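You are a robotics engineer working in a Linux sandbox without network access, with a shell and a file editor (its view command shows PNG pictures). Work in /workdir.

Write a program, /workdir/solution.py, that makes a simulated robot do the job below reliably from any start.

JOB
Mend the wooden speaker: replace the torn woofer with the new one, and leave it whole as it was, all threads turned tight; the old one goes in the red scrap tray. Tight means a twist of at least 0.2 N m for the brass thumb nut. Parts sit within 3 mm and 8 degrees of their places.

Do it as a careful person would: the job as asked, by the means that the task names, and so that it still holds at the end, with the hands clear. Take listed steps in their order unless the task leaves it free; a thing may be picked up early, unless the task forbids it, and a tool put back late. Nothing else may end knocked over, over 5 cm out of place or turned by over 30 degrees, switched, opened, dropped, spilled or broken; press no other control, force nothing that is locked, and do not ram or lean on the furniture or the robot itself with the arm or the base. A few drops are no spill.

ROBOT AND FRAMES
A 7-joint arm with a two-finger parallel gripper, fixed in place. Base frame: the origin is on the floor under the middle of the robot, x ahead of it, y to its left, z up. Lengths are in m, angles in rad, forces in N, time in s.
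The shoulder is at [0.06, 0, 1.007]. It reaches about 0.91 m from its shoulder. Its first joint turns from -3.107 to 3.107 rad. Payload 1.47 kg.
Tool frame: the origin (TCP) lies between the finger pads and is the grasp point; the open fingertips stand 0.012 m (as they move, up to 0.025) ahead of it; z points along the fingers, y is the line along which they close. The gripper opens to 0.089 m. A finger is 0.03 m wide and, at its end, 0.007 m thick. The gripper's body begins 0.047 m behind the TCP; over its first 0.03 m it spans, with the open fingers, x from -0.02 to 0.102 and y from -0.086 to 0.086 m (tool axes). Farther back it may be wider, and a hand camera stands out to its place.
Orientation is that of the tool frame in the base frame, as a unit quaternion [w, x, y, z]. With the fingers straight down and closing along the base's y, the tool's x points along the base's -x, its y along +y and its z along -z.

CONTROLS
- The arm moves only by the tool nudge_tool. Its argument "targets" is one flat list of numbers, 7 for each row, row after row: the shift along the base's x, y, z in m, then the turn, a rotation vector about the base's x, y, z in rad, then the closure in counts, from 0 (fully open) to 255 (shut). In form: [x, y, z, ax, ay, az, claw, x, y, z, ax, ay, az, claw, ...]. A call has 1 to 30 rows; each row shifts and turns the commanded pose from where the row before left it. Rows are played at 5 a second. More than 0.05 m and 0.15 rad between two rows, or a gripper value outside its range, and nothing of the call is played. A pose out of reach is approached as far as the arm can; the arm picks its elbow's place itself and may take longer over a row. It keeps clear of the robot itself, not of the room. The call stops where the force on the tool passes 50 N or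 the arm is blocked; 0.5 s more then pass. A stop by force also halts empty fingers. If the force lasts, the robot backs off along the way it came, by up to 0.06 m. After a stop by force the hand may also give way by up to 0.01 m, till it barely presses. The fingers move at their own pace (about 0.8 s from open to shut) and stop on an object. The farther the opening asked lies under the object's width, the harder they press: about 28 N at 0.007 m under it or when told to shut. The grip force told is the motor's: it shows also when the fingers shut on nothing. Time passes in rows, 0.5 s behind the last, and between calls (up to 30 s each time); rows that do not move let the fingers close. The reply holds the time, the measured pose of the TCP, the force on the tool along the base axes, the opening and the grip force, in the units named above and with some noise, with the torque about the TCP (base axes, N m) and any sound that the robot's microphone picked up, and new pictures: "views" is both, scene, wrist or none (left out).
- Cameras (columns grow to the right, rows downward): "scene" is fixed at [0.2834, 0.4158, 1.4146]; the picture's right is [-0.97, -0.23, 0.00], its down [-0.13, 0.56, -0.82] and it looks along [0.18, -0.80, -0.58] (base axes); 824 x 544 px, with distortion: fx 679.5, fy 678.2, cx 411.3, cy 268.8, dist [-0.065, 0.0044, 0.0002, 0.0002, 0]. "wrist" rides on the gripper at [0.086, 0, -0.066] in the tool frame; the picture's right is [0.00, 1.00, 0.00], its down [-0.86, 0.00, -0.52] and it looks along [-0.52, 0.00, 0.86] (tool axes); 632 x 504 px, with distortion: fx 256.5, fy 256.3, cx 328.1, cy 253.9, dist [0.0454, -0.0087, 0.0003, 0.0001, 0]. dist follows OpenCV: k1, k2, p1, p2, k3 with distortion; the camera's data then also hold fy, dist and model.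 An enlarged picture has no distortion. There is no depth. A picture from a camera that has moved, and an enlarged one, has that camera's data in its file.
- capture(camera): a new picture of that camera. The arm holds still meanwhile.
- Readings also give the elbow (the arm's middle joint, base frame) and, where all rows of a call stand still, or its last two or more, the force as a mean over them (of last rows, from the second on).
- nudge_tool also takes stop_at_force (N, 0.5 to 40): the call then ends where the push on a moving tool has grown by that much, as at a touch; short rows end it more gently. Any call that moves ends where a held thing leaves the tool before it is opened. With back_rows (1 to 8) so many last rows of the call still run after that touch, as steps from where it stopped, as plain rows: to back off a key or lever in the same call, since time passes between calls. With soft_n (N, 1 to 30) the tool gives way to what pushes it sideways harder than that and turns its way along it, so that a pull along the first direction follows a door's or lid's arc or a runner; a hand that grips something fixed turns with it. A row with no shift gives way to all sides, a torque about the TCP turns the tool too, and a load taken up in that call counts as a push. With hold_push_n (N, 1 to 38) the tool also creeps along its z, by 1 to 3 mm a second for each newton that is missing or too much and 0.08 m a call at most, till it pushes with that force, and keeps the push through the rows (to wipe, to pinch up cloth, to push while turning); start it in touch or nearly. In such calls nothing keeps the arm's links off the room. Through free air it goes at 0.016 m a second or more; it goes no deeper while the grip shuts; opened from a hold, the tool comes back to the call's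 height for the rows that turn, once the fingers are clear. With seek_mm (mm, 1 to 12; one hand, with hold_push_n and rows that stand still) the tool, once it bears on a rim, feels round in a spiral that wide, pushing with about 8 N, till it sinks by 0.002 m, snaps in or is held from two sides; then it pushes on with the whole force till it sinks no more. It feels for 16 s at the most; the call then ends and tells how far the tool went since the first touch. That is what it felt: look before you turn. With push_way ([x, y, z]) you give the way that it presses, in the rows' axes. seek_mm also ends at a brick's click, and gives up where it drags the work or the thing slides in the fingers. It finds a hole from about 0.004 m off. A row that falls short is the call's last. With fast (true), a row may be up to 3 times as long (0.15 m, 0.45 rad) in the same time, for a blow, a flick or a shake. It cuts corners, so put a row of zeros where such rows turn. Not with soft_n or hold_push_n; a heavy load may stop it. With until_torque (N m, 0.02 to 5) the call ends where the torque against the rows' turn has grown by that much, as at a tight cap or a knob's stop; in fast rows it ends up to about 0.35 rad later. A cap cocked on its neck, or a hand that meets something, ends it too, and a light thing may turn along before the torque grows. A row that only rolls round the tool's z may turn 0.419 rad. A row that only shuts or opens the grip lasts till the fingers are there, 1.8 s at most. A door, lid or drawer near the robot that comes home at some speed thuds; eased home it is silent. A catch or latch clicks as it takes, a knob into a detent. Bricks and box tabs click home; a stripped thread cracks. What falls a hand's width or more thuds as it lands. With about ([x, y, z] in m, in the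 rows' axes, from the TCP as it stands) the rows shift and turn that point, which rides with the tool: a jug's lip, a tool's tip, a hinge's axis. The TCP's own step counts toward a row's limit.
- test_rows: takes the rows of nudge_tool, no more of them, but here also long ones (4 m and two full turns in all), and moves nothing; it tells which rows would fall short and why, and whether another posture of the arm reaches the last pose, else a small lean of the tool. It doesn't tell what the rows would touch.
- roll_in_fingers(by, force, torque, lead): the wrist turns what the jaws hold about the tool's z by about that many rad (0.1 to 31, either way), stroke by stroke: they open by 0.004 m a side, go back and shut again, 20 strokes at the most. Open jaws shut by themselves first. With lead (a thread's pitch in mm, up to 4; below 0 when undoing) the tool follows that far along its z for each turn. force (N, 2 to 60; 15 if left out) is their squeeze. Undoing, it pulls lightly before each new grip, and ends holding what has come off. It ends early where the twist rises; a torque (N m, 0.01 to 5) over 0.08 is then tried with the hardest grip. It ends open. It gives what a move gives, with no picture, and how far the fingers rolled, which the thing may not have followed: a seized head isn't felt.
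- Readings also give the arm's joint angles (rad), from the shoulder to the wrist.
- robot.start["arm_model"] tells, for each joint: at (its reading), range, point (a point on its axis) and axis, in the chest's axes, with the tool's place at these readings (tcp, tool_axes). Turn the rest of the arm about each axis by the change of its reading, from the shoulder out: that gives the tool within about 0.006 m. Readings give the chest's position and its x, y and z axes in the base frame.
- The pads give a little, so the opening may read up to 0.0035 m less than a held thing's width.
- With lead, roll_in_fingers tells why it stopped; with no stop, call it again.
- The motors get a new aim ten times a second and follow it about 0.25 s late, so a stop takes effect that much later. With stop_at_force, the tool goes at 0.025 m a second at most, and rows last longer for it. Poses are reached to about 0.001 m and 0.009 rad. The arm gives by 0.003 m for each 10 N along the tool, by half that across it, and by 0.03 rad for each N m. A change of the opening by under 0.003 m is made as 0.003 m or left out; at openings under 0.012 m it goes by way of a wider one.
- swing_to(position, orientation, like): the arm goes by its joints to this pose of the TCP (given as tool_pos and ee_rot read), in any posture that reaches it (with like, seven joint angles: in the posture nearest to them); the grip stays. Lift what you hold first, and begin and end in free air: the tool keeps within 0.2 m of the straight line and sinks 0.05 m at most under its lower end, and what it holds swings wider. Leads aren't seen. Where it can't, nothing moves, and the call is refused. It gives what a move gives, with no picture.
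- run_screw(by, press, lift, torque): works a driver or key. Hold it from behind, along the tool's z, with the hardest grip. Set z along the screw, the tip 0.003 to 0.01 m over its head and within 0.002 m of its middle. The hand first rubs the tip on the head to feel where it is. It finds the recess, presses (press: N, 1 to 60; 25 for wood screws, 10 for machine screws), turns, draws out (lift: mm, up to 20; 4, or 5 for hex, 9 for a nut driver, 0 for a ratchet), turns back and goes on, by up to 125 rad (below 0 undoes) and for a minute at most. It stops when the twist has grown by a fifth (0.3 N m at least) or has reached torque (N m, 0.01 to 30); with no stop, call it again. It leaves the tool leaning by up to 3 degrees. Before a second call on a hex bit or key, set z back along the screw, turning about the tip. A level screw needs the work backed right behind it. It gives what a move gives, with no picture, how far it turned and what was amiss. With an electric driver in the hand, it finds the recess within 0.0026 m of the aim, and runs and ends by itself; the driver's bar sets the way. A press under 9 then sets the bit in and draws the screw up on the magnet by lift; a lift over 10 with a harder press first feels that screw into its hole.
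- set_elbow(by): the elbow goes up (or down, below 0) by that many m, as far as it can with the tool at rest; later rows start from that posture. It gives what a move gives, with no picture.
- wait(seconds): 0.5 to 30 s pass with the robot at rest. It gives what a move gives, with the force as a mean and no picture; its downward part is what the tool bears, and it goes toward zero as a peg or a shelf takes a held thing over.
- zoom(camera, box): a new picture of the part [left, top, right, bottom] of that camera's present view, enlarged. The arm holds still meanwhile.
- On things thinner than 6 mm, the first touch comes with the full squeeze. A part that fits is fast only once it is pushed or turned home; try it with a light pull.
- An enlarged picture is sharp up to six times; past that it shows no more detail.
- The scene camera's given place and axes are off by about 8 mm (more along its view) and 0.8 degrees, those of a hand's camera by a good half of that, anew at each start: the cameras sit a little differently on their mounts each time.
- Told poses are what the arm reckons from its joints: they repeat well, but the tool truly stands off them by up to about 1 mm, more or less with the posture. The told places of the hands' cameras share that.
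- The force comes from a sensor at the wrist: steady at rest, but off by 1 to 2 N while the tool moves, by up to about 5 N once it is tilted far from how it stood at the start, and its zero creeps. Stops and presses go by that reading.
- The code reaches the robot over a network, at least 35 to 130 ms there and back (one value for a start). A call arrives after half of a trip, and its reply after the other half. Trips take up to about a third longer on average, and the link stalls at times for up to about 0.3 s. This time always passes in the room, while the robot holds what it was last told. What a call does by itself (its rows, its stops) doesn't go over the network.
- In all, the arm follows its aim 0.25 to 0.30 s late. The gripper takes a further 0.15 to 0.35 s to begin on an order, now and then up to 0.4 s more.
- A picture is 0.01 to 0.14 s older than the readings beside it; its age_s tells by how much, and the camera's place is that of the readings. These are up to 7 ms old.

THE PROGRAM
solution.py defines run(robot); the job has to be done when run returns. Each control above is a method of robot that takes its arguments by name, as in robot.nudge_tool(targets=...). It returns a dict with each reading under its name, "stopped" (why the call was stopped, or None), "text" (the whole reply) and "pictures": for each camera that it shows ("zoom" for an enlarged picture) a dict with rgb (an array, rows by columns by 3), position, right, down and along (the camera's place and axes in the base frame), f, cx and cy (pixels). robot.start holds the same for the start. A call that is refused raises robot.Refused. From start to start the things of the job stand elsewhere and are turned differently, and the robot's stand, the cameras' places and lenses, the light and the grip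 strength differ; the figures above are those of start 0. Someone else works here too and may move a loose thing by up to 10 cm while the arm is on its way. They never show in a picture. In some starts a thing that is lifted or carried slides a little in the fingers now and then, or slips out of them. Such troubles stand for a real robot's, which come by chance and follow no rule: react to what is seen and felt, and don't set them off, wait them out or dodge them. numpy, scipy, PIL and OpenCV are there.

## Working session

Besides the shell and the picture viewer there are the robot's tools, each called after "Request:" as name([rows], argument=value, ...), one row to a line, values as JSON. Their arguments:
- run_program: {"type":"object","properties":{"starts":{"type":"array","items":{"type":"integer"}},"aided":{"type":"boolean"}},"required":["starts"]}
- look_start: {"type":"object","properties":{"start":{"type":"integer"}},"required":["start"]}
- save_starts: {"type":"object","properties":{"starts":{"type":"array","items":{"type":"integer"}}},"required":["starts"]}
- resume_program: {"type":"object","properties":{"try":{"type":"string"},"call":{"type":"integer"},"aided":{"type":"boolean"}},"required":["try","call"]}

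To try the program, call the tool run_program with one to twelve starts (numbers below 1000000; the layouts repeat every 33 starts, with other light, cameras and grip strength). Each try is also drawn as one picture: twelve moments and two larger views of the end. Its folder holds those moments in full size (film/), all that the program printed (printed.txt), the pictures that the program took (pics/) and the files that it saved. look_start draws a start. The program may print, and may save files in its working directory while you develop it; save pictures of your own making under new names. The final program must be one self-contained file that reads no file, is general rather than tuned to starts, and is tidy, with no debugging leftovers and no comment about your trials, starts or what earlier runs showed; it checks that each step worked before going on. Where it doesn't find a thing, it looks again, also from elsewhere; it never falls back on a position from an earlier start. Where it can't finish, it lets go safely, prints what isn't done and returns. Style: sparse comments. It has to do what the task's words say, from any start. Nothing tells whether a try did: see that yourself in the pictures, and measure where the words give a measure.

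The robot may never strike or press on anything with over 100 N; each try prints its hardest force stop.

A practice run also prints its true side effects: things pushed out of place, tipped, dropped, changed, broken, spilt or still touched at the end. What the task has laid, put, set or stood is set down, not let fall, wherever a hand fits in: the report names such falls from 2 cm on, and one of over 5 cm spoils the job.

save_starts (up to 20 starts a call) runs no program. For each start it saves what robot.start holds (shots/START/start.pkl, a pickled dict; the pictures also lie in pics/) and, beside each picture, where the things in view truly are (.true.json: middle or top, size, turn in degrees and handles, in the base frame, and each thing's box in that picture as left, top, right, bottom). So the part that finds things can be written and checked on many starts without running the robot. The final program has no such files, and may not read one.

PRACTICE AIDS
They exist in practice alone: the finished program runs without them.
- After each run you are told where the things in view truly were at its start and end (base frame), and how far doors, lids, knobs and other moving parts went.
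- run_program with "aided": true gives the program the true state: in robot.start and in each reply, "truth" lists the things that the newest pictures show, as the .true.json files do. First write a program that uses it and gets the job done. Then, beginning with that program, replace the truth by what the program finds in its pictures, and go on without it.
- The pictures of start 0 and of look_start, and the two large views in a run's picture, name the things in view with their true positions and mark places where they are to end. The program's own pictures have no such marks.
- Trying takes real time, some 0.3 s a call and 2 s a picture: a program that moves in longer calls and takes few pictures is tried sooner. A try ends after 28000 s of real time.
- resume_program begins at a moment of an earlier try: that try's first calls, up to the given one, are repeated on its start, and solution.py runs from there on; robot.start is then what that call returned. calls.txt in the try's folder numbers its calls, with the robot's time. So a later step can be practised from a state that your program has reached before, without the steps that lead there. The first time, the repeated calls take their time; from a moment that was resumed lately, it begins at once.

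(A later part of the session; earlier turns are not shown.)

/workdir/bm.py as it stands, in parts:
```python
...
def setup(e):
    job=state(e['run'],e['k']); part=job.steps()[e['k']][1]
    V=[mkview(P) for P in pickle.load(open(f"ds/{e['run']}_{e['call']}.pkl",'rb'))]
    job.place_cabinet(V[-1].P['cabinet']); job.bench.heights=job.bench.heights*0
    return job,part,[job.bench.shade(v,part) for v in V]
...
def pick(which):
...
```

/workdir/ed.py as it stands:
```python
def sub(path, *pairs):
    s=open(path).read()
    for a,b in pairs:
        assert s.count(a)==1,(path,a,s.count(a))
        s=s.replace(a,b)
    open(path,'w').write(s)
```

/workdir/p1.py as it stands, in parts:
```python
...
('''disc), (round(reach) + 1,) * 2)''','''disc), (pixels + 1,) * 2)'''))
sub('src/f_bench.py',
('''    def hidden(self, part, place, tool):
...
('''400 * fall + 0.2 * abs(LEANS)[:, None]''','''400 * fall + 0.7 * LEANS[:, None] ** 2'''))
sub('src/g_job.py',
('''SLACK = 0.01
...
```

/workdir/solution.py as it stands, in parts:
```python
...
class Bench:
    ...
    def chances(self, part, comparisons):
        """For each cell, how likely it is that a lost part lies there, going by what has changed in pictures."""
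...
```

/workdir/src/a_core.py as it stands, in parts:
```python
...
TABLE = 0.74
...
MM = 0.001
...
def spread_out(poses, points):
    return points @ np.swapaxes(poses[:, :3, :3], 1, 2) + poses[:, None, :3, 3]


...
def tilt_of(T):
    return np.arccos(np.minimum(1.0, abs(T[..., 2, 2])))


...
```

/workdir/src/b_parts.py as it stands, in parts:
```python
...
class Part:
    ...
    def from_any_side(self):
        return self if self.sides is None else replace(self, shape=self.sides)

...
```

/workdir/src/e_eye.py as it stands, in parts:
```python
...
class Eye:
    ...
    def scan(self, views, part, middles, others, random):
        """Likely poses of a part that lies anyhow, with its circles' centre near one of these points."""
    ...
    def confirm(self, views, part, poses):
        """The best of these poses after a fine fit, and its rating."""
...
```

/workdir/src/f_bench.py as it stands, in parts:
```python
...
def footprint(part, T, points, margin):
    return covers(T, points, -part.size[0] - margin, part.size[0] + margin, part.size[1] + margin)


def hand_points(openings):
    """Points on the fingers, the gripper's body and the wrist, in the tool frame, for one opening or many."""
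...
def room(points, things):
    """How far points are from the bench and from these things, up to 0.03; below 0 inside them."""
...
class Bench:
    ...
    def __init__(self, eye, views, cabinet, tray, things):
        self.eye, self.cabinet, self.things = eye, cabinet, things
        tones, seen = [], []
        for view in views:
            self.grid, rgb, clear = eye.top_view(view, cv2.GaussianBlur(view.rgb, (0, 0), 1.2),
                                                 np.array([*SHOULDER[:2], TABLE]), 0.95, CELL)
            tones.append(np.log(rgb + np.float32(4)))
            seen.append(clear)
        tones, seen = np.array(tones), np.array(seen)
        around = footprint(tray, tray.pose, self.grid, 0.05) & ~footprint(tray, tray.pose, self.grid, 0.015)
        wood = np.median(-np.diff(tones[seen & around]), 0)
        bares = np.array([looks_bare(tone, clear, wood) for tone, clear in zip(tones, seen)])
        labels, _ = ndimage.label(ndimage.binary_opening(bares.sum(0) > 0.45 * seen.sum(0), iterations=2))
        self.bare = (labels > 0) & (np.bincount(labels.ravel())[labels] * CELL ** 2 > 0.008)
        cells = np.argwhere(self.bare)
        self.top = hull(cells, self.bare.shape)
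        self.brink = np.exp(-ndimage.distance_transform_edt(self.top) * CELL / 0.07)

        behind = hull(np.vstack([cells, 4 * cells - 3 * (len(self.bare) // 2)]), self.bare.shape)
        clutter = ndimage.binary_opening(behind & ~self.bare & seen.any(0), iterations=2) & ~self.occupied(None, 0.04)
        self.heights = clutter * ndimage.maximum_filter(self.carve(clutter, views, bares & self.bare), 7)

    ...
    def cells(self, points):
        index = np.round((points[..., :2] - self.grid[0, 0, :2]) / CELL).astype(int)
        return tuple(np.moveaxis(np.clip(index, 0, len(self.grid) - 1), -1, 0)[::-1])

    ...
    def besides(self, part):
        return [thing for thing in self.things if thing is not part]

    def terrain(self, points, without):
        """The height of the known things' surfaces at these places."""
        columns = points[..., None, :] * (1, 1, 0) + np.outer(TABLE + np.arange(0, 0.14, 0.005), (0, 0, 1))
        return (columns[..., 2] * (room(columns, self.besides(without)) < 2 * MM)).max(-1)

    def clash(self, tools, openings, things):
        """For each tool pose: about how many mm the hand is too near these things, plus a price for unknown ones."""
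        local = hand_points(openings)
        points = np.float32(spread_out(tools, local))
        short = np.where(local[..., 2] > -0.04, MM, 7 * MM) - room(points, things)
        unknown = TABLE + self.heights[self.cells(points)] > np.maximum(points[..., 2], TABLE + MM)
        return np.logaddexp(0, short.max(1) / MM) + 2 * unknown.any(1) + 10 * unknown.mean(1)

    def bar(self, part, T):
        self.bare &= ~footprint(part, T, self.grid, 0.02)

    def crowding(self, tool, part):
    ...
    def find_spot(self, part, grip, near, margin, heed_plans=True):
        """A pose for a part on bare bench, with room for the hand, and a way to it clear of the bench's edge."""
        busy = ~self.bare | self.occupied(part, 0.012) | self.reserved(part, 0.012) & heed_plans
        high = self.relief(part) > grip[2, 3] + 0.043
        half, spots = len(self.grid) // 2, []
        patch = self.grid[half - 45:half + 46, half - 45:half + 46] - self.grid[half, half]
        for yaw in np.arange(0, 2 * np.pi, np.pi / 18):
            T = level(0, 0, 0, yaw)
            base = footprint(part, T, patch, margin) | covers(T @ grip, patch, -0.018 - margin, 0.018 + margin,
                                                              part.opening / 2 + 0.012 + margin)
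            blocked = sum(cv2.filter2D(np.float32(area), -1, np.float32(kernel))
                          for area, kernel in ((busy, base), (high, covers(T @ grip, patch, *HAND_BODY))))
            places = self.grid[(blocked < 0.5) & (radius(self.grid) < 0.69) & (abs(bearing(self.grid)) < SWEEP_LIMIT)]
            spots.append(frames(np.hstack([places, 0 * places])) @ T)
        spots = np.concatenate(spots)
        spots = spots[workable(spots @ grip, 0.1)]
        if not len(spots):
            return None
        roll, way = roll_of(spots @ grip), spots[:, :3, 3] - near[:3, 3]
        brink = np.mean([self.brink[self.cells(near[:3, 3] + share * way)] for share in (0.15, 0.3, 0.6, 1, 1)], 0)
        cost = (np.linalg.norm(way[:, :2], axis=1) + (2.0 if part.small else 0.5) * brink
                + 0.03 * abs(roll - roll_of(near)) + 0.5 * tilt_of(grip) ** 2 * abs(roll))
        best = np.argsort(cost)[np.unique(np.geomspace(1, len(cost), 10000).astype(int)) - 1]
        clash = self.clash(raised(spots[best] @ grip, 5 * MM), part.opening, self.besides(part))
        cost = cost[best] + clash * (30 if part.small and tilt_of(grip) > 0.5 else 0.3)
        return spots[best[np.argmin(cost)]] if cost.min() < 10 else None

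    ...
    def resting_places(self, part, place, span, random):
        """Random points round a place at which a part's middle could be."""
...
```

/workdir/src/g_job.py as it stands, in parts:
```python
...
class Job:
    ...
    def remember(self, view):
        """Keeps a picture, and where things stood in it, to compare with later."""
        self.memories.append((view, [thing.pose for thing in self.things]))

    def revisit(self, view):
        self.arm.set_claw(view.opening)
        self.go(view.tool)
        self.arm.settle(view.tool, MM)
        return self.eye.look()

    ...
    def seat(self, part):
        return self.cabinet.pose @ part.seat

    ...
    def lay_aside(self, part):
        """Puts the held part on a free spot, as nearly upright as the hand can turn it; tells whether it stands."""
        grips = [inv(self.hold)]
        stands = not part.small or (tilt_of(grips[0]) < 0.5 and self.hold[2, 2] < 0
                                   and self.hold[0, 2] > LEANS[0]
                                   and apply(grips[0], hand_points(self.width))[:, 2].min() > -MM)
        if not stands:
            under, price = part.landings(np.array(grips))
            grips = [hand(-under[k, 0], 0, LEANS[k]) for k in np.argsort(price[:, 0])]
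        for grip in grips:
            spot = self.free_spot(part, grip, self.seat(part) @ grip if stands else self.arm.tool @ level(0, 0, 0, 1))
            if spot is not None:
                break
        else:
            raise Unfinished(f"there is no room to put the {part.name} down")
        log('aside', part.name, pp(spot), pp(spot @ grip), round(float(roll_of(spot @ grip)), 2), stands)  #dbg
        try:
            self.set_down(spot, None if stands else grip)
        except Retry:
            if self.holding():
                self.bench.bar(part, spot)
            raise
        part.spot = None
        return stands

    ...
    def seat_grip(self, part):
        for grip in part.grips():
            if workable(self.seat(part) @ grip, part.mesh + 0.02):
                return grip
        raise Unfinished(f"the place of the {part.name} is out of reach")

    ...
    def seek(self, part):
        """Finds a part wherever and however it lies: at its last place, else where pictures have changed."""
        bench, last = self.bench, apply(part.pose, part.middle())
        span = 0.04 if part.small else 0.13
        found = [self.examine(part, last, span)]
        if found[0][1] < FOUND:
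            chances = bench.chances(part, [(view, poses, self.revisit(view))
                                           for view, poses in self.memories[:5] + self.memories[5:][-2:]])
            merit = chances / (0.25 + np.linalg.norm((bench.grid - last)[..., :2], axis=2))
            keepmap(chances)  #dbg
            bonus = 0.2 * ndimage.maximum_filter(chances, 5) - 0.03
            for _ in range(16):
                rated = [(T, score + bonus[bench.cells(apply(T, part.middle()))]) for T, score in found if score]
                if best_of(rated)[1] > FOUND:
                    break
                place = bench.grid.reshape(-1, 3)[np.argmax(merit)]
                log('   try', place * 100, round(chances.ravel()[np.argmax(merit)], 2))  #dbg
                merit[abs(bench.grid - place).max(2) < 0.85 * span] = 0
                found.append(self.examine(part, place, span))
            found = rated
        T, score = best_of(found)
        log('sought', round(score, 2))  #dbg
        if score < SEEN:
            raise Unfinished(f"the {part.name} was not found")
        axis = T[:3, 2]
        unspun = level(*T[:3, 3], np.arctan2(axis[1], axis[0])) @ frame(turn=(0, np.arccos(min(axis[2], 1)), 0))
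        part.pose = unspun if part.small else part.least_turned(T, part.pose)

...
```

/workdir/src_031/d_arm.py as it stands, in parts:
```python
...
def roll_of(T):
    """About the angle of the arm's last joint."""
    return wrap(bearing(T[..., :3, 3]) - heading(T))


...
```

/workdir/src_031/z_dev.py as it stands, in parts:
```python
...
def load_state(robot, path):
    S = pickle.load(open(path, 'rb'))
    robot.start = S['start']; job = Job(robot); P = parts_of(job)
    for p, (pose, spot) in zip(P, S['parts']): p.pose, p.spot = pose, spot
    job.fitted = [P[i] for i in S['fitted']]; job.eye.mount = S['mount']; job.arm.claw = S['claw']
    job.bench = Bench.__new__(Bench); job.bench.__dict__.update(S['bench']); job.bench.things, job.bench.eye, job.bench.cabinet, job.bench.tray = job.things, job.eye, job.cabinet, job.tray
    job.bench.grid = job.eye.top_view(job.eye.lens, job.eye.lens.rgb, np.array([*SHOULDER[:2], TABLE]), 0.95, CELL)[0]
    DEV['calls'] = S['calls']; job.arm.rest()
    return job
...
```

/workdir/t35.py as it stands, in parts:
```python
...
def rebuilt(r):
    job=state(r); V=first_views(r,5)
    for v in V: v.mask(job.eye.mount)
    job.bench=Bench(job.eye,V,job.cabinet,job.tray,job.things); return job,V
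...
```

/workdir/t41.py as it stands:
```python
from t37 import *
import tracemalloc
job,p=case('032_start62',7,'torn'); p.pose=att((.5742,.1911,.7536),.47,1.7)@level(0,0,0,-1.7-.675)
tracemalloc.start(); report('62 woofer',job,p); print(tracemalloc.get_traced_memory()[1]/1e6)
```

```bash
cd /workdir && for s in 59 74 84; do echo "--- $s"; grep "DROP\|RETRY\|sought\|odd grip\|examine\|aside.*False" runs/032_start$s/log.txt | cut -c1-215; done
```

```text
--- 59
  65   130 DROP red cap 8 29 [67.06 10.49 89.74]
  65   130 RETRY the hand was stopped on its way w0.0000 F[0.2 0.  0. ] T[0.02 0.03 0.01] j7 0.76 
  80   156 examine red cap [66.69 10.71 85.9 ] (0.6510 0.0637 0.8280 y-157.5 t49.7) -0.65 0.6 true-est [ 0.6   0.45 -0.52] yaw 53.5 tilt 128
  91   186 examine red cap [64.42  6.36 82.22] (0.6508 0.0636 0.8276 y-92.9 t51.1) -0.63 0.65 true-est [ 0.98  0.62 -0.31] yaw -11.1 tilt 128
  91   186 sought 0.65
  91   186 odd grip (0.6429 0.0634 0.8454 y1.8 t7.8) landing 7.51 w 0.0160 bite 5.6 cost 17.7 slack 10.4 [-2.31  0.   23.34] [1.82] [2.37]
  96   223 RETRY the fingers met something over the red cap w0.0261 F[ 0.5 -0.1 -0.3] T[ 0.03  0.05 -0.01] j7 0.06 
 108   245 examine red cap [64.38  6.34 81.9 ] (0.6509 0.0636 0.8269 y-145.4 t51.9) -0.62 0.67 true-est [0.97 0.97 0.32] yaw 41.4 tilt 129
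 118   271 examine red cap [64.38  6.31 82.13] (0.6509 0.0635 0.8268 y136.6 t51.6) -0.62 0.69 true-est [0.95 0.9  0.42] yaw 119.4 tilt 129
 118   271 sought 0.61
 118   271 odd grip (0.6429 0.0631 0.8452 y3.0 t8.5) landing 7.44 w 0.0160 bite 5.1 cost 22.1 slack 10.0 [-2.65  0.   23.91] [1.9] [2.32]
 123   305 aside red cap (0.4550 0.5600 0.7400 y-30.0 t0.0) (0.4647 0.5544 0.7736 y-30.0 t17.2) 1.46 False
 139   345 examine red cap [45.5 56.  74.9] (0.4653 0.5556 0.7484 y-116.5 t89.3) 0.01 0.65 true-est [ 0.32  0.39 -0.5 ] yaw -3.5 tilt 90
 149   366 examine red cap [45.75 56.01 74.85] (0.4653 0.5554 0.7482 y-111.5 t88.2) 0.03 0.62 true-est [ 0.27  0.48 -0.55] yaw -8.5 tilt 90
 149   366 sought 0.62
 149   366 odd grip (0.4624 0.5688 0.7691 y59.4 t1.8) landing 6.71 w 0.0200 bite 7.5 cost 8.0 slack 7.8 [-10.     1.    20.52] [0.09] [0.08]
 155   396 aside red cap (0.4550 0.5650 0.7400 y0.0 t0.0) (0.4651 0.5660 0.7686 y-0.0 t0.0) 0.95 False
 171   432 examine red cap [45.5 56.5 74.9] (0.4556 0.5559 0.7474 y179.5 t90.0) 0.0 0.73 true-est [-0.68  1.13  0.6 ] yaw 0.5 tilt 90
 180   454 examine red cap [45.57 56.49 74.74] (0.4556 0.5558 0.7476 y179.8 t89.9) -0.0 0.69 true-est [-0.59  1.23  0.38] yaw 0.2 tilt 90
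 180   454 sought 0.69
 180   454 odd grip (0.4567 0.5739 0.7688 y89.7 t3.3) landing 2.27 w 0.0160 bite 3.9 cost 6.3 slack 4.7 [-9.74  0.   20.92] [0.2] [0.18]
 184   481 RETRY the fingers missed the red cap w0.0000 F[ 0.  -0.1  0. ] T[ 0.04 -0.01  0.01] j7 -0.65 
 198   508 examine red cap [45.56 55.58 74.9 ] none False 0.0 
 234   561 examine red cap [50.5 60.  74.9] (0.5137 0.6239 0.7489 y1.7 t89.5) 0.01 0.67 true-est [ 0.15  3.05 -0.99] yaw 179.3 tilt 90
 243   587 examine red cap [51.38 61.5  74.9 ] (0.5137 0.6241 0.7489 y1.7 t89.5) 0.01 0.66 true-est [ 0.15  2.93 -1.02] yaw 179.3 tilt 90
 243   587 sought 0.8
 243   587 odd grip (0.5140 0.6058 0.7721 y-89.1 t30.3) landing 1.53 w 0.0160 bite 4.4 cost 5.1 slack 9.6 [ 3.61  0.   24.66] [0.13] [0.13]
 254   628 aside red cap (0.4700 0.5500 0.7400 y40.0 t0.0) (0.4570 0.5391 0.7690 y40.0 t37.2) 0.24 False
 272   666 examine red cap [47.  55.  74.9] (0.4666 0.5464 0.7401 y-114.1 t0.6) 1.0 0.74 true-est [-0.66  1.64 -1.08] yaw 111.1 tilt 0
 281   688 examine red cap [46.67 54.64 74.91] (0.4669 0.5463 0.7401 y-141.4 t0.4) 1.0 0.74 true-est [-0.86  1.69 -1.06] yaw 138.4 tilt 0
 281   688 sought 0.74
 281   688 odd grip (0.4685 0.5456 0.7701 y-23.8 t0.0) landing 0.00 w 0.0160 bite 11.9 cost 0.3 slack 11.2 [-1.77  0.   21.1 ] [0.02] [0.02]
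 313   769 DROP black cap 15 29 [62.66 27.63 89.64]
 313   769 RETRY the hand was stopped on its way w0.0000 F[-0.3 -0.7  0. ] T[ 0.13 -0.06  0.  ] j7 0.40 
 329   796 examine black cap [62.24 27.58 75.4 ] none False 0.0 
 363   867 examine black cap [54.5 33.5 75.4] (0.5312 0.3497 0.7521 y43.8 t89.6) 0.01 0.6 true-est [-0.17  1.5  -0.16] yaw 1.2 tilt 90
 372   891 examine black cap [53.75 34.32 75.22] (0.5312 0.3497 0.7522 y43.5 t89.6) 0.01 0.58 true-est [-0.09  1.52 -0.26] yaw 1.5 tilt 90
 372   891 sought 0.73
 372   891 odd grip (0.5415 0.3389 0.7715 y-46.4 t0.0) landing 2.17 w 0.0160 bite 5.8 cost 4.7 slack 6.7 [-5.91  0.   19.27] [0.2] [0.2]
 378   926 aside black cap (0.0050 0.6550 0.7400 y30.0 t0.0) (-0.0081 0.6474 0.7648 y30.0 t65.9) 1.15 False
 397   973 examine black cap [ 0.5 65.5 74.9] (-0.0004 0.6507 0.7398 y-127.9 t0.4) 1.0 0.67 true-est [-0.61  0.37 -0.8 ] yaw -156.1 tilt 0
 408  1002 examine black cap [-0.04 65.06 74.88] (-0.0002 0.6505 0.7400 y147.0 t0.3) 1.0 0.68 true-est [-0.77  0.49 -0.98] yaw -71.0 tilt 0
 408  1002 sought 0.68
 506  1246 DROP thumb nut 5 29 [58.8   7.27 89.33]
 506  1246 RETRY the hand was stopped on its way w0.0000 F[-0.5 -0.4 -0.2] T[ 0.08 -0.08  0.02] j7 0.72 
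 520  1271 examine thumb nut [58.82  7.23 82.97] (0.5963 0.0527 0.8213 y104.6 t89.9) -0.0 0.49 true-est [ 0.89  0.57 -0.31] yaw -179.6 tilt 90
 531  1308 examine thumb nut [60.58  5.51 82.13] (0.5964 0.0527 0.8212 y104.7 t90.0) -0.0 0.49 true-est [ 0.87  0.5  -0.23] yaw -179.7 tilt 90
 531  1308 sought 0.49
 531  1308 odd grip (0.6167 0.0577 0.8400 y15.0 t17.5) landing 1.27 w 0.0255 bite 4.9 cost 6.6 slack 3.5 [-5.06 -0.   21.27] [0.83] [0.57]
 536  1351 aside thumb nut (0.0250 0.5800 0.7400 y20.0 t0.0) (0.0089 0.5741 0.7639 y20.0 t65.9) 1.31 False
 554  1399 examine thumb nut [ 2.5  58.   74.98] (0.0251 0.5795 0.7405 y-55.0 t0.5) 1.0 0.65 true-est [-1.16  0.43 -0.5 ] yaw 47.0 tilt 0
 563  1418 examine thumb nut [ 2.52 57.96 75.03] (0.0250 0.5793 0.7406 y-55.0 t1.4) 1.0 0.62 true-est [-1.13  0.56 -0.55] yaw 47.0 tilt 0
 563  1418 sought 0.62
--- 74
  64   124 DROP red cap 7 29 [69.51 11.07 89.73]
  64   124 RETRY the hand was stopped on its way w0.0000 F[ 0.3  0.2 -0.3] T[-0.03  0.05 -0.01] j7 0.69 
  78   145 examine red cap [69.19 11.28 85.9 ] (0.6757 0.0787 0.8277 y-60.1 t51.7) -0.62 0.64 true-est [ 0.77 -0.35 -0.49] yaw -138.9 tilt 128
  87   168 examine red cap [66.9   7.66 82.21] (0.6758 0.0786 0.8276 y123.8 t51.4) -0.62 0.64 true-est [ 0.7  -0.38 -0.4 ] yaw 37.2 tilt 128
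  87   168 sought 0.64
  87   168 odd grip (0.6705 0.0777 0.8454 y15.5 t8.0) landing 7.49 w 0.0160 bite 5.7 cost 18.9 slack 3.6 [-4.83  0.   22.91] [2.45] [2.35]
  93   202 RETRY the fingers met something over the red cap w0.0188 F[ 0.2  0.  -0.1] T[-0.01  0.03  0.01] j7 -0.15 
 106   226 examine red cap [66.91  7.66 81.9 ] (0.6758 0.0784 0.8278 y14.0 t52.0) -0.62 0.55 true-est [ 0.68  0.05 -0.65] yaw 148.0 tilt 128
 116   256 examine red cap [66.91  7.62 82.23] (0.6757 0.0784 0.8277 y7.4 t51.6) -0.62 0.6 true-est [ 0.71 -0.01 -0.49] yaw 154.6 tilt 128
 116   256 sought 0.52
 116   256 odd grip (0.6648 0.0749 0.8464 y18.0 t28.3) landing 6.41 w 0.0160 bite 2.9 cost 23.1 slack 6.2 [-7.58  0.   23.52] [2.96] [2.96]
 121   291 aside red cap (0.4450 0.5550 0.7400 y-20.0 t0.0) (0.4585 0.5501 0.7689 y-20.0 t17.2) 1.29 False
 138   326 examine red cap [44.5 55.5 74.9] (0.4522 0.5528 0.7490 y-109.0 t89.9) 0.0 0.69 true-est [ 0.28  0.04 -0.98] yaw 180.0 tilt 90
 147   349 examine red cap [44.37 55.56 74.9 ] (0.4522 0.5528 0.7490 y-112.1 t89.4) 0.01 0.65 true-est [ 0.25  0.01 -1.11] yaw -176.9 tilt 90
 147   349 sought 0.65
 147   349 odd grip (0.4373 0.5578 0.7681 y161.2 t0.0) landing 2.16 w 0.0160 bite 6.0 cost 4.2 slack 6.9 [-6.77  0.   19.04] [0.11] [0.11]
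 154   381 aside red cap (0.4950 0.5250 0.7400 y120.0 t0.0) (0.5019 0.5130 0.7654 y120.0 t65.9) -1.23 False
 158   396 RETRY the red cap did not come down where it should w0.0160 F[0.4 2.8 1.5] T[-0.32 -0.08  0.24] j7 -2.24 stopped in row 12: FORCE J[ 0.39  1.07  0.26  1.3   1.08  1.12 -2.24]
 159   398 aside red cap (0.2750 0.4900 0.7400 y-40.0 t0.0) (0.2644 0.4989 0.7654 y-40.0 t65.9) 1.88 False
 180   452 examine red cap [27.5 49.  74.9] (0.2700 0.4940 0.7408 y-179.1 t0.6) 1.0 0.71 true-est [-0.06 -0.05 -1.78] yaw -11.9 tilt 0
 189   472 examine red cap [27.01 49.4  74.98] (0.2700 0.4939 0.7405 y-179.1 t0.6) 1.0 0.71 true-est [-0.07  0.01 -1.52] yaw -11.9 tilt 0
 189   472 sought 0.71
 189   472 odd grip (0.2705 0.4945 0.7700 y55.2 t0.0) landing 0.00 w 0.0160 bite 12.0 cost 0.3 slack 11.1 [-0.74  0.   21.02] [0.02] [0.02]
 193   502 RETRY the fingers missed the red cap w0.0000 F[ 0.3  0.1 -0.3] T[-0.02  0.04  0.01] j7 0.38 
 210   534 examine red cap [27.   49.39 74.9 ] none False 0.0 
 241   582 examine red cap [20.  51.  74.9] (0.1852 0.5121 0.7407 y150.1 t0.7) 1.0 0.7 true-est [-0.28 -0.17 -1.69] yaw 18.9 tilt 0
 252   612 examine red cap [18.53 51.22 74.97] (0.1851 0.5122 0.7404 y62.2 t0.5) 1.0 0.71 true-est [-0.23 -0.16 -1.38] yaw 106.8 tilt 0
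 252   612 sought 0.86
 252   612 odd grip (0.1833 0.5104 0.7701 y-136.4 t0.0) landing 0.00 w 0.0160 bite 11.9 cost 0.3 slack 10.3 [-2.54  0.   21.1 ] [0.02] [0.02]
 284   696 DROP black cap 9 29 [68.17 17.87 89.67]
 284   696 RETRY the hand was stopped on its way w0.0000 F[ 0.5  0.3 -0.6] T[-0.06  0.07 -0.01] j7 0.66 
 298   730 examine black cap [67.81 18.06 74.9 ] (0.6929 0.1467 0.8485 y-102.4 t81.0) 0.16 0.15 true-est [  81.16  195.18 -102.08] yaw 46.4 tilt 90
 326   807 examine black cap [76.  32.  74.9] (0.7584 0.3292 0.7485 y-55.0 t89.8) -0.0 0.64 true-est [ 0.24  0.26 -0.5 ] yaw -1.0 tilt 90
 335   836 examine black cap [76.59 33.42 74.85] (0.7584 0.3293 0.7486 y-56.1 t90.0) -0.0 0.56 true-est [ 0.25  0.17 -0.56] yaw 0.1 tilt 90
 335   836 sought 0.71
 335   836 odd grip (0.7743 0.3398 0.7711 y33.6 t18.8) landing 5.17 w 0.0160 bite 4.6 cost 8.6 slack 12.0 [-16.75   0.    18.11] [0.19] [0.19]
 343   869 aside black cap (0.3100 0.5200 0.7400 y-30.0 t0.0) (0.3020 0.5246 0.7747 y-30.0 t65.9) 1.66 False
 360   920 examine black cap [31.  52.  74.9] (0.3090 0.5267 0.7480 y67.2 t89.7) -0.0 0.61 true-est [-0.17  0.17  0.09] yaw 179.8 tilt 90
 369   971 examine black cap [31.73 52.32 74.79] (0.3090 0.5267 0.7479 y67.3 t89.8) -0.0 0.56 true-est [-0.23  0.2   0.1 ] yaw 179.7 tilt 90
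 369   971 sought 0.56
 369   971 odd grip (0.3216 0.5214 0.7675 y-23.0 t0.3) landing 2.27 w 0.0160 bite 5.4 cost 5.2 slack 4.6 [-4.71  0.   19.55] [0.23] [0.23]
 376  1024 aside black cap (0.2400 0.5200 0.7400 y-40.0 t0.0) (0.2279 0.5302 0.7643 y-40.0 t65.9) 1.96 False
 392  1062 examine black cap [24.  52.  74.9] (0.2350 0.5231 0.7402 y110.9 t1.3) 1.0 0.62 true-est [-0.1   0.69 -1.19] yaw 136.1 tilt 0
 401  1093 examine black cap [23.51 52.33 74.92] (0.2354 0.5234 0.7402 y111.4 t0.3) 1.0 0.65 true-est [-0.32  0.59 -1.16] yaw 135.6 tilt 0
 401  1093 sought 0.65
 401  1093 odd grip (0.2364 0.5247 0.7699 y51.2 t0.0) landing 0.00 w 0.0160 bite 12.1 cost 0.3 slack 9.8 [-1.6 -0.  20.9] [0.02] [0.02]
 514  1396 DROP thumb nut 6 29 [60.47  9.75 89.39]
 514  1396 RETRY the hand was stopped on its way w0.0000 F[ 0.6  0.8 -1.3] T[-0.13  0.09 -0.02] j7 0.02 
 529  1426 examine thumb nut [60.45  9.74 84.47] (0.6217 0.0648 0.8233 y112.0 t87.8) -0.04 0.41 true-est [ 0.34  0.44 -0.99] yaw -15.0 tilt 90
 538  1465 examine thumb nut [63.14  6.58 82.29] (0.6218 0.0648 0.8230 y104.9 t88.8) -0.02 0.4 true-est [ 0.24  0.54 -0.89] yaw -7.9 tilt 90
 555  1512 sought 0.54
 555  1512 odd grip (0.6429 0.0668 0.8407 y5.8 t18.6) landing 1.33 w 0.0255 bite 5.5 cost 5.5 slack 3.6 [-5.21 -0.   20.57] [0.59] [0.46]
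 563  1545 aside thumb nut (0.1250 0.5550 0.7400 y150.0 t0.0) (0.1389 0.5470 0.7652 y150.0 t63.0) -1.19 False
 582  1601 examine thumb nut [12.5  55.5  74.98] (0.1258 0.5547 0.7405 y-86.1 t1.3) 1.0 0.66 true-est [ 0.2   0.17 -0.47] yaw -99.9 tilt 0
 592  1633 examine thumb nut [12.58 55.49 75.02] (0.1262 0.5550 0.7402 y130.5 t1.6) 1.0 0.65 true-est [ 0.04  0.05 -0.22] yaw 43.5 tilt 0
 592  1633 sought 0.65
 592  1633 odd grip (0.1247 0.5537 0.7691 y41.6 t0.0) landing 0.00 w 0.0255 bite 9.4 cost 0.7 slack 12.0 [ 1.91  0.   19.33] [0.05] [0.05]
--- 84
  91   169 DROP black cap 10 29 [75.33 14.98 89.67]
  91   169 RETRY the hand was stopped on its way w0.0000 F[ 0.1  0.3 -0.3] T[-0.04  0.02 -0.01] j7 0.38 
 105   190 examine black cap [75.1  14.97 74.9 ] (0.7804 0.2017 0.7537 y-38.4 t79.6) 0.18 0.06 true-est [   2.47 -134.85   -6.5 ] yaw 81.4 tilt 180
 135   246 examine black cap [73.  -5.5 84.4] (0.6983 -0.0655 0.8590 y169.0 t46.0) -0.69 0.22 true-est [  74.49  119.66 -103.1 ] yaw -126.0 tilt 180
 144   272 examine black cap [70.03 -5.93 85.28] (0.7005 -0.0649 0.8604 y66.3 t45.9) -0.7 0.08 true-est [  72.21  119.09 -104.41] yaw -23.3 tilt 180
 153   296 examine black cap [68.  -5.  83.4] (0.6848 -0.1051 0.8644 y155.4 t86.1) 0.07 0.18 true-est [  88.84  156.21 -116.07] yaw -112.4 tilt 180
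 162   319 examine black cap [77.  -2.  84.4] (0.7389 -0.0573 0.8416 y-142.8 t63.1) -0.45 0.11 true-est [ 42.62 112.13 -88.07] yaw -174.2 tilt 180
 171   340 examine black cap [84.5 -5.  82.9] (0.8590 0.0001 0.8358 y86.3 t75.1) -0.26 0.18 true-est [-74.84  57.93 -84.22] yaw -43.3 tilt 180
 181   370 examine black cap [73.   9.5 74.9] (0.7750 0.0603 0.7599 y95.8 t4.0) -1.0 0.71 true-est [ 0.72  0.53 -0.96] yaw -52.8 tilt 180
 190   395 examine black cap [77.43  6.05 75.1 ] (0.7752 0.0599 0.7596 y95.7 t4.9) -1.0 0.66 true-est [ 0.56  0.75 -0.64] yaw -52.7 tilt 180
 190   395 sought 0.69
 190   395 odd grip (0.7694 0.0821 0.7714 y109.1 t31.6) landing 7.09 w 0.0160 bite 2.2 cost 25.2 slack 8.7 [-8.29  0.   29.39] [4.19] [1.84]
 193   426 RETRY the hand was stopped on its way w0.0252 F[-0.5  1.9  1.3] T[ 0.04 -0.08  0.06] j7 -1.49 stopped in row 6: FORCE
 205   447 examine black cap [77.45  6.02 74.9 ] (0.7752 0.0599 0.7586 y-1.1 t2.9) -1.0 0.75 true-est [0.24 0.85 0.42] yaw 44.1 tilt 180
 214   471 examine black cap [77.48  6.01 74.96] (0.7751 0.0599 0.7585 y-148.7 t2.5) -1.0 0.76 true-est [0.23 0.85 0.45] yaw -168.3 tilt 180
 214   471 sought 0.76
 214   471 odd grip (0.7693 0.0843 0.7695 y105.1 t34.3) landing 7.01 w 0.0160 bite 1.0 cost 27.4 slack 9.3 [-9.28 -0.   30.46] [2.41] [1.33]
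 221   510 RETRY the fingers met something over the black cap w0.0252 F[ 0.4  3.5 -1.4] T[ 0.09 -0.05  0.02] j7 -1.37 
 233   532 examine black cap [77.48  6.01 74.9 ] (0.7753 0.0603 0.7591 y-31.1 t2.6) -1.0 0.73 true-est [-0.19  1.09 -0.1 ] yaw 74.1 tilt 180
 242   556 examine black cap [77.52  5.99 75.01] (0.7753 0.0603 0.7592 y-31.1 t2.6) -1.0 0.73 true-est [-0.17  1.13 -0.19] yaw 74.1 tilt 180
 242   556 sought 0.65
 242   556 odd grip (0.7698 0.0845 0.7704 y104.4 t33.7) landing 7.25 w 0.0160 bite 1.0 cost 28.9 slack 6.7 [-9.8   0.   30.75] [1.4] [0.96]
 249   576 aside black cap (0.4250 0.5400 0.7400 y120.0 t0.0) (0.4369 0.5193 0.7704 y120.0 t65.9) -1.15 False
 268   628 examine black cap [42.5 54.  74.9] (0.4274 0.5323 0.7488 y22.2 t87.4) 0.05 0.47 true-est [ 0.23 -0.21 -1.25] yaw 5.8 tilt 90
 277   680 examine black cap [42.32 54.03 74.92] (0.4274 0.5324 0.7485 y21.0 t86.9) 0.05 0.45 true-est [ 0.15 -0.27 -1.05] yaw 7.0 tilt 90
 277   680 sought 0.45
 277   680 odd grip (0.4200 0.5467 0.7679 y117.1 t0.1) landing 2.03 w 0.0160 bite 6.6 cost 4.0 slack 11.4 [-7.16  0.   18.85] [0.15] [0.15]
 283   726 aside black cap (0.0850 0.5650 0.7400 y20.0 t0.0) (0.0716 0.5601 0.7655 y20.0 t65.9) 1.2 False
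 301   773 examine black cap [ 8.5 56.5 74.9] (0.0789 0.5627 0.7402 y76.1 t0.8) 1.0 0.7 true-est [ 0.12 -0.6  -1.2 ] yaw 168.9 tilt 0
 311   824 examine black cap [ 7.89 56.26 74.92] (0.0789 0.5627 0.7402 y76.1 t0.3) 1.0 0.69 true-est [ 0.06 -0.64 -1.24] yaw 168.9 tilt 0
 311   824 sought 0.69
 311   824 odd grip (0.0767 0.5644 0.7700 y-37.8 t0.0) landing 0.00 w 0.0160 bite 12.0 cost 0.3 slack 9.4 [ 2.86  0.   20.97] [0.02] [0.02]
 372  1019 DROP thumb nut 3 26 [71.79  6.47 89.29]
 372  1019 RETRY the hand was stopped on its way w0.0000 F[ 0.   0.4 -0.1] T[-0.04  0.01 -0.01] j7 -1.32 
 388  1053 examine thumb nut [71.78  6.46 82.97] (0.7162 0.0513 0.8445 y-132.8 t0.4) 1.0 0.55 true-est [-0.2   0.63 -0.51] yaw -99.2 tilt 0
 398  1084 examine thumb nut [71.62  5.14 85.43] (0.7165 0.0515 0.8444 y20.5 t0.6) 1.0 0.58 true-est [-0.42  0.54 -0.39] yaw 107.5 tilt 0
 398  1084 sought 0.65
 734  1774 DROP thumb nut 6 29 [52.07 42.34 89.36]
 734  1774 RETRY the hand was stopped on its way w0.0000 F[-0.3  1.   0.2] T[-0.14 -0.03 -0.01] j7 0.41 
 749  1803 examine thumb nut [52.07 42.33 74.98] (0.5245 0.4232 0.7412 y132.0 t1.4) 1.0 0.65 true-est [ 0.33 -0.12 -1.16] yaw -50.0 tilt 0
 761  1839 examine thumb nut [52.47 42.31 75.09] (0.5245 0.4230 0.7410 y132.0 t1.1) 1.0 0.65 true-est [ 0.36  0.01 -1.03] yaw -50.0 tilt 0
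 761  1839 sought 0.65
 931  2257 RETRY the fingers missed the wire guard w0.0000 F[0.2 1.1 0. ] T[-0.14  0.03 -0.01] j7 0.88 
 945  2286 examine wire guard [50.27 14.82 79.7 ] (0.4572 0.1741 0.7396 y-29.9 t0.3) 1.0 0.58 true-est [-0.11 -0.26 -0.08] yaw -0.1 tilt 0
 954  2318 examine wire guard [45.7  17.44 79.66] (0.4574 0.1738 0.7400 y150.2 t0.2) 1.0 0.6 true-est [-0.3   0.15 -0.54] yaw 179.8 tilt 0
 954  2318 sought 0.6
```

```bash
cd /workdir && cat > p2.py <<'EOF'
from ed import sub
sub('src/f_bench.py',
('''        local = hand_points(openings)
        points = np.float32(spread_out(tools, local))
        short = np.where(local[..., 2] > -0.04, MM, 7 * MM) - room(points, things)
        unknown = TABLE + self.heights[self.cells(points)] > np.maximum(points[..., 2], TABLE + MM)
        return np.logaddexp(0, short.max(1) / MM) + 2 * unknown.any(1) + 10 * unknown.mean(1)

    def bar(self, part, T):
        self.bare &= ~footprint(part, T, self.grid, 0.02)
''','''        prices, openings = np.zeros(len(tools)), np.broadcast_to(openings, len(tools))
        for first in range(0, len(tools), 300):
            batch = slice(first, first + 300)
            local = hand_points(openings[batch])
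            points = np.float32(spread_out(tools[batch], local))
            short = np.where(local[..., 2] > -0.04, MM, 7 * MM) - room(points, things)
            unknown = TABLE + self.heights[self.cells(points)] > np.maximum(points[..., 2], TABLE + MM)
            prices[batch] = np.logaddexp(0, short.max(1) / MM) + 2 * unknown.any(1) + 10 * unknown.mean(1)
        return prices

    def shun(self, part, T):
        self.shunned += footprint(part, T, self.grid, 0.02 + part.size[0])
'''),
('''        self.brink = np.exp(''','''        self.shunned = np.zeros(self.bare.shape)
        self.brink = np.exp('''),
('''                + 0.03 * abs(roll - roll_of(near)) + 0.5 * tilt_of(grip) ** 2 * abs(roll))''',
 '''                + 0.03 * abs(roll - roll_of(near)) + 0.5 * tilt_of(grip) ** 2 * abs(roll)
                + 4 * self.shunned[self.cells(spots[:, :3, 3])])'''))
sub('src/g_job.py',('self.bench.bar(part, spot)','self.bench.shun(part, spot)'))
sub('src/z_dev.py',("job.bench.__dict__.update(S['bench']);","job.bench.shunned = np.zeros(S['bench']['bare'].shape); job.bench.__dict__.update(S['bench']);"))
EOF
python p2.py; ./build.sh dev; cat >> t41.py <<'EOF'
def peak(name,f):
    tracemalloc.reset_peak(); a=tracemalloc.get_traced_memory()[0]; t=time.time(); r=f(); print(name,'%.0f MB'%((tracemalloc.get_traced_memory()[1]-a)/1e6),'%.1f s'%(time.time()-t)); return r
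B=job.bench
peak('find_spot',lambda: B.find_spot(job.nuts[0],job.seat_grip(job.nuts[0]),job.seat(job.nuts[0]),.02))
peak('terrain',lambda: B.terrain(B.grid,p))
import bm
for w in ('031_start59_393 ','031_start53_1332 '):
    e=bm.pick(w)[0]; j,part,V=peak('setup',lambda: bm.setup(e))
    mid=peak('rest',lambda: j.bench.resting_places(part,e['place'],.05 if part.small else .14,j.random))
    P=peak('scan',lambda: j.eye.scan(V,part.from_any_side(),mid,j.bench.besides(part),j.random))
    peak('confirm',lambda: j.eye.confirm(V,part.from_any_side(),P))
peak('survey',lambda: rebuilt('032_start62'))
EOF
python t41.py; cat dv.py | head -40
```

```text
2047 solution.py
62 woofer tilt 0.32 roll -1.40 w 0.022 land 0.0 slack 6.5 mid [-3.8  0.  18. ] clash 0.1 0.0 8.2s
96.717424
import glob,pickle,os
log=lambda *a: None
keep=keepmap=pp=diff=truth=brief=log
exec(''.join(open(f).read() for f in sorted(glob.glob('/workdir/src/[a-y]_*.py'))))
np.set_printoptions(precision=4,suppress=True,linewidth=170)
def load(n): return pickle.load(open(glob.glob(f'/workdir/runs/{n}*/log.pkl')[0],'rb'))
def oldview(P,w=.089,m=None):
    T=np.eye(4); T[:3,:3]=P['tR']; T[:3,3]=P['tp']; return View(P,T,w,M1 if m is None else m)
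def draw(v,shape,T,col=(0,255,0),im=None,g=1):
    im=((v.rgb/255.)**g*255).astype(np.uint8) if im is None else im
    for u in v.outline(shape,T)[0]:
        if abs(u).max()<3000: cv2.circle(im,tuple(int(k) for k in np.round(u*16)),12,col,-1,cv2.LINE_AA,4)
    return im
def sheet(ims,cols,name='m.png',sc=1):
    ims=[cv2.resize(i,None,fx=sc,fy=sc,interpolation=cv2.INTER_AREA) for i in ims] if sc!=1 else ims
    h=max(i.shape[0] for i in ims); w=max(i.shape[1] for i in ims); rows=(len(ims)+cols-1)//cols
    W=np.zeros((rows*h,cols*w,3),np.uint8)
    for k,i in enumerate(ims): W[k//cols*h:k//cols*h+i.shape[0],k%cols*w:k%cols*w+i.shape[1]]=i
    cv2.imwrite('/workdir/'+name,W[...,::-1])
M0=np.eye(4); c_,s_=np.cos(np.radians(31.1)),np.sin(np.radians(31.1)); M0[:3,:3]=np.array([[0,1,0],[-c_,0,-s_],[-s_,0,c_]]).T; M0[:3,3]=[.0864,0,-.067]

M1,CAB1=pickle.load(open('/workdir/cal1.pkl','rb'))
import json,types,time
def truth0(s):
    T={}
    for f in glob.glob(f'/workdir/shots/{s}/pics/*.true.json'):
        for x in json.load(open(f))['things']: T[x['name']]=x
    return T
def survey(s):
    D=pickle.load(open(glob.glob(f'/workdir/runs/01[234]_start{s}/survey.pkl')[0],'rb'))
    arm=Arm(types.SimpleNamespace(start=D['start'])); eye=Eye(arm)
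    return eye,[View(P,P['tool'],.089,eye.mount) for P in D['views']]
def views(run):
    out=[]
    with open(glob.glob(f'/workdir/runs/{run}/views.pkl')[0],'rb') as f:
        while True:
            try: P=pickle.load(f)
            except EOFError: return out
            P['rgb']=cv2.imdecode(P['rgb'],1); v=View(P,P['tool'],P['opening'],P['mount']); v.P=P; out.append(v)
def mkeye(mount,lens=None):Traceback (most recent call last):
  File "/workdir/t41.py", line 8, in <module>
    peak('find_spot',lambda: B.find_spot(job.nuts[0],job.seat_grip(job.nuts[0]),job.seat(job.nuts[0]),.02))
    ~~~~^^^^^^^^^^^^^^^^^^^^^^^^^^^^^^^^^^^^^^^^^^^^^^^^^^^^^^^^^^^^^^^^^^^^^^^^^^^^^^^^^^^^^^^^^^^^^^^^^^^
  File "/workdir/t41.py", line 6, in peak
    tracemalloc.reset_peak(); a=tracemalloc.get_traced_memory()[0]; t=time.time(); r=f(); print(name,'%.0f MB'%((tracemalloc.get_traced_memory()[1]-a)/1e6),'%.1f s'%(time.time()-t)); return r
                                                                                     ~^^
  File "/workdir/t41.py", line 8, in <lambda>
    peak('find_spot',lambda: B.find_spot(job.nuts[0],job.seat_grip(job.nuts[0]),job.seat(job.nuts[0]),.02))
                             ~~~~~~~~~~~^^^^^^^^^^^^^^^^^^^^^^^^^^^^^^^^^^^^^^^^^^^^^^^^^^^^^^^^^^^^^^^^^^
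  File "<string>", line 1090, in find_spot
AttributeError: 'Bench' object has no attribute 'shunned'
```

```bash
cd /workdir && grep -n "def state" -A8 dv.py | cut -c1-260; sed -i "s/job.bench.__dict__.update(S\['bench'\])/job.bench.shunned=np.zeros(S['bench']['bare'].shape); job.bench.__dict__.update(S['bench'])/" dv.py; python t41.py
```

```text
50:def state(run,k=1):
51-    S=pickle.load(open(f'/workdir/runs/{run}/state{k:02d}.pkl','rb'))
52-    job=Job(types.SimpleNamespace(start=S['start'])); P=[job.cabinet, job.tray, job.torn, job.woofer, job.ring, job.guard, *job.nuts, *job.caps]
53-    for p,(pose,spot) in zip(P,S['parts']): p.pose,p.spot=pose,spot
54-    job.fitted=[P[i] for i in S['fitted']]; job.eye.mount=S['mount']
55-    B=job.bench=Bench.__new__(Bench); B.__dict__.update(S['bench']); B.things,B.eye,B.cabinet=job.things,job.eye,job.cabinet
56-    B.grid=job.eye.top_view(job.eye.lens,job.eye.lens.rgb,np.array([*SHOULDER[:2],TABLE]),0.95,CELL)[0]
57-    return job
58-def benchmap(job):
62 woofer tilt 0.32 roll -1.40 w 0.022 land 0.0 slack 6.5 mid [-3.8  0.  18. ] clash 0.1 0.0 8.2s
96.717424Traceback (most recent call last):
  File "/workdir/t41.py", line 8, in <module>
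    peak('find_spot',lambda: B.find_spot(job.nuts[0],job.seat_grip(job.nuts[0]),job.seat(job.nuts[0]),.02))
    ~~~~^^^^^^^^^^^^^^^^^^^^^^^^^^^^^^^^^^^^^^^^^^^^^^^^^^^^^^^^^^^^^^^^^^^^^^^^^^^^^^^^^^^^^^^^^^^^^^^^^^^
  File "/workdir/t41.py", line 6, in peak
    tracemalloc.reset_peak(); a=tracemalloc.get_traced_memory()[0]; t=time.time(); r=f(); print(name,'%.0f MB'%((tracemalloc.get_traced_memory()[1]-a)/1e6),'%.1f s'%(time.time()-t)); return r
                                                                                     ~^^
  File "/workdir/t41.py", line 8, in <lambda>
    peak('find_spot',lambda: B.find_spot(job.nuts[0],job.seat_grip(job.nuts[0]),job.seat(job.nuts[0]),.02))
                             ~~~~~~~~~~~^^^^^^^^^^^^^^^^^^^^^^^^^^^^^^^^^^^^^^^^^^^^^^^^^^^^^^^^^^^^^^^^^^
  File "<string>", line 1090, in find_spot
AttributeError: 'Bench' object has no attribute 'shunned'
```

```bash
cd /workdir && sed -i "s/B.__dict__.update(S\['bench'\])/B.shunned=np.zeros(S['bench']['bare'].shape); B.__dict__.update(S['bench'])/" dv.py; python t41.py 2>&1 | tail -14
```

```text
62 woofer tilt 0.32 roll -1.40 w 0.022 land 0.0 slack 6.5 mid [-3.8  0.  18. ] clash 0.1 0.0 9.3s
96.717424
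find_spot 29 MB 0.7 s
terrain 168 MB 0.7 s
setup 38 MB 1.1 s
rest 97 MB 0.9 s
scan 104 MB 11.5 s
confirm 105 MB 1.5 s
setup 38 MB 0.8 s
rest 42 MB 0.2 s
scan 81 MB 9.0 s
confirm 115 MB 1.8 s
survey 80 MB 0.7 s
```

```bash
cd /workdir && python - <<'EOF'
from ed import sub
sub('src/g_job.py',
('''        self.memories.append((view, [thing.pose for thing in self.things]))
''','''        self.memories.append((view, [thing.pose for thing in self.things]))
        del self.memories[5:-2]
'''),
('''            chances = bench.chances(part, [(view, poses, self.revisit(view))
                                           for view, poses in self.memories[:5] + self.memories[5:][-2:]])
''','''            chances = bench.chances(part, [(view, poses, self.revisit(view)) for view, poses in self.memories])
'''))
EOF
./build.sh final && python lint.py; cp -r src src_033; grep -c "" solution.py
```

```text
1913 solution.py
0 triple blanks
1913
```

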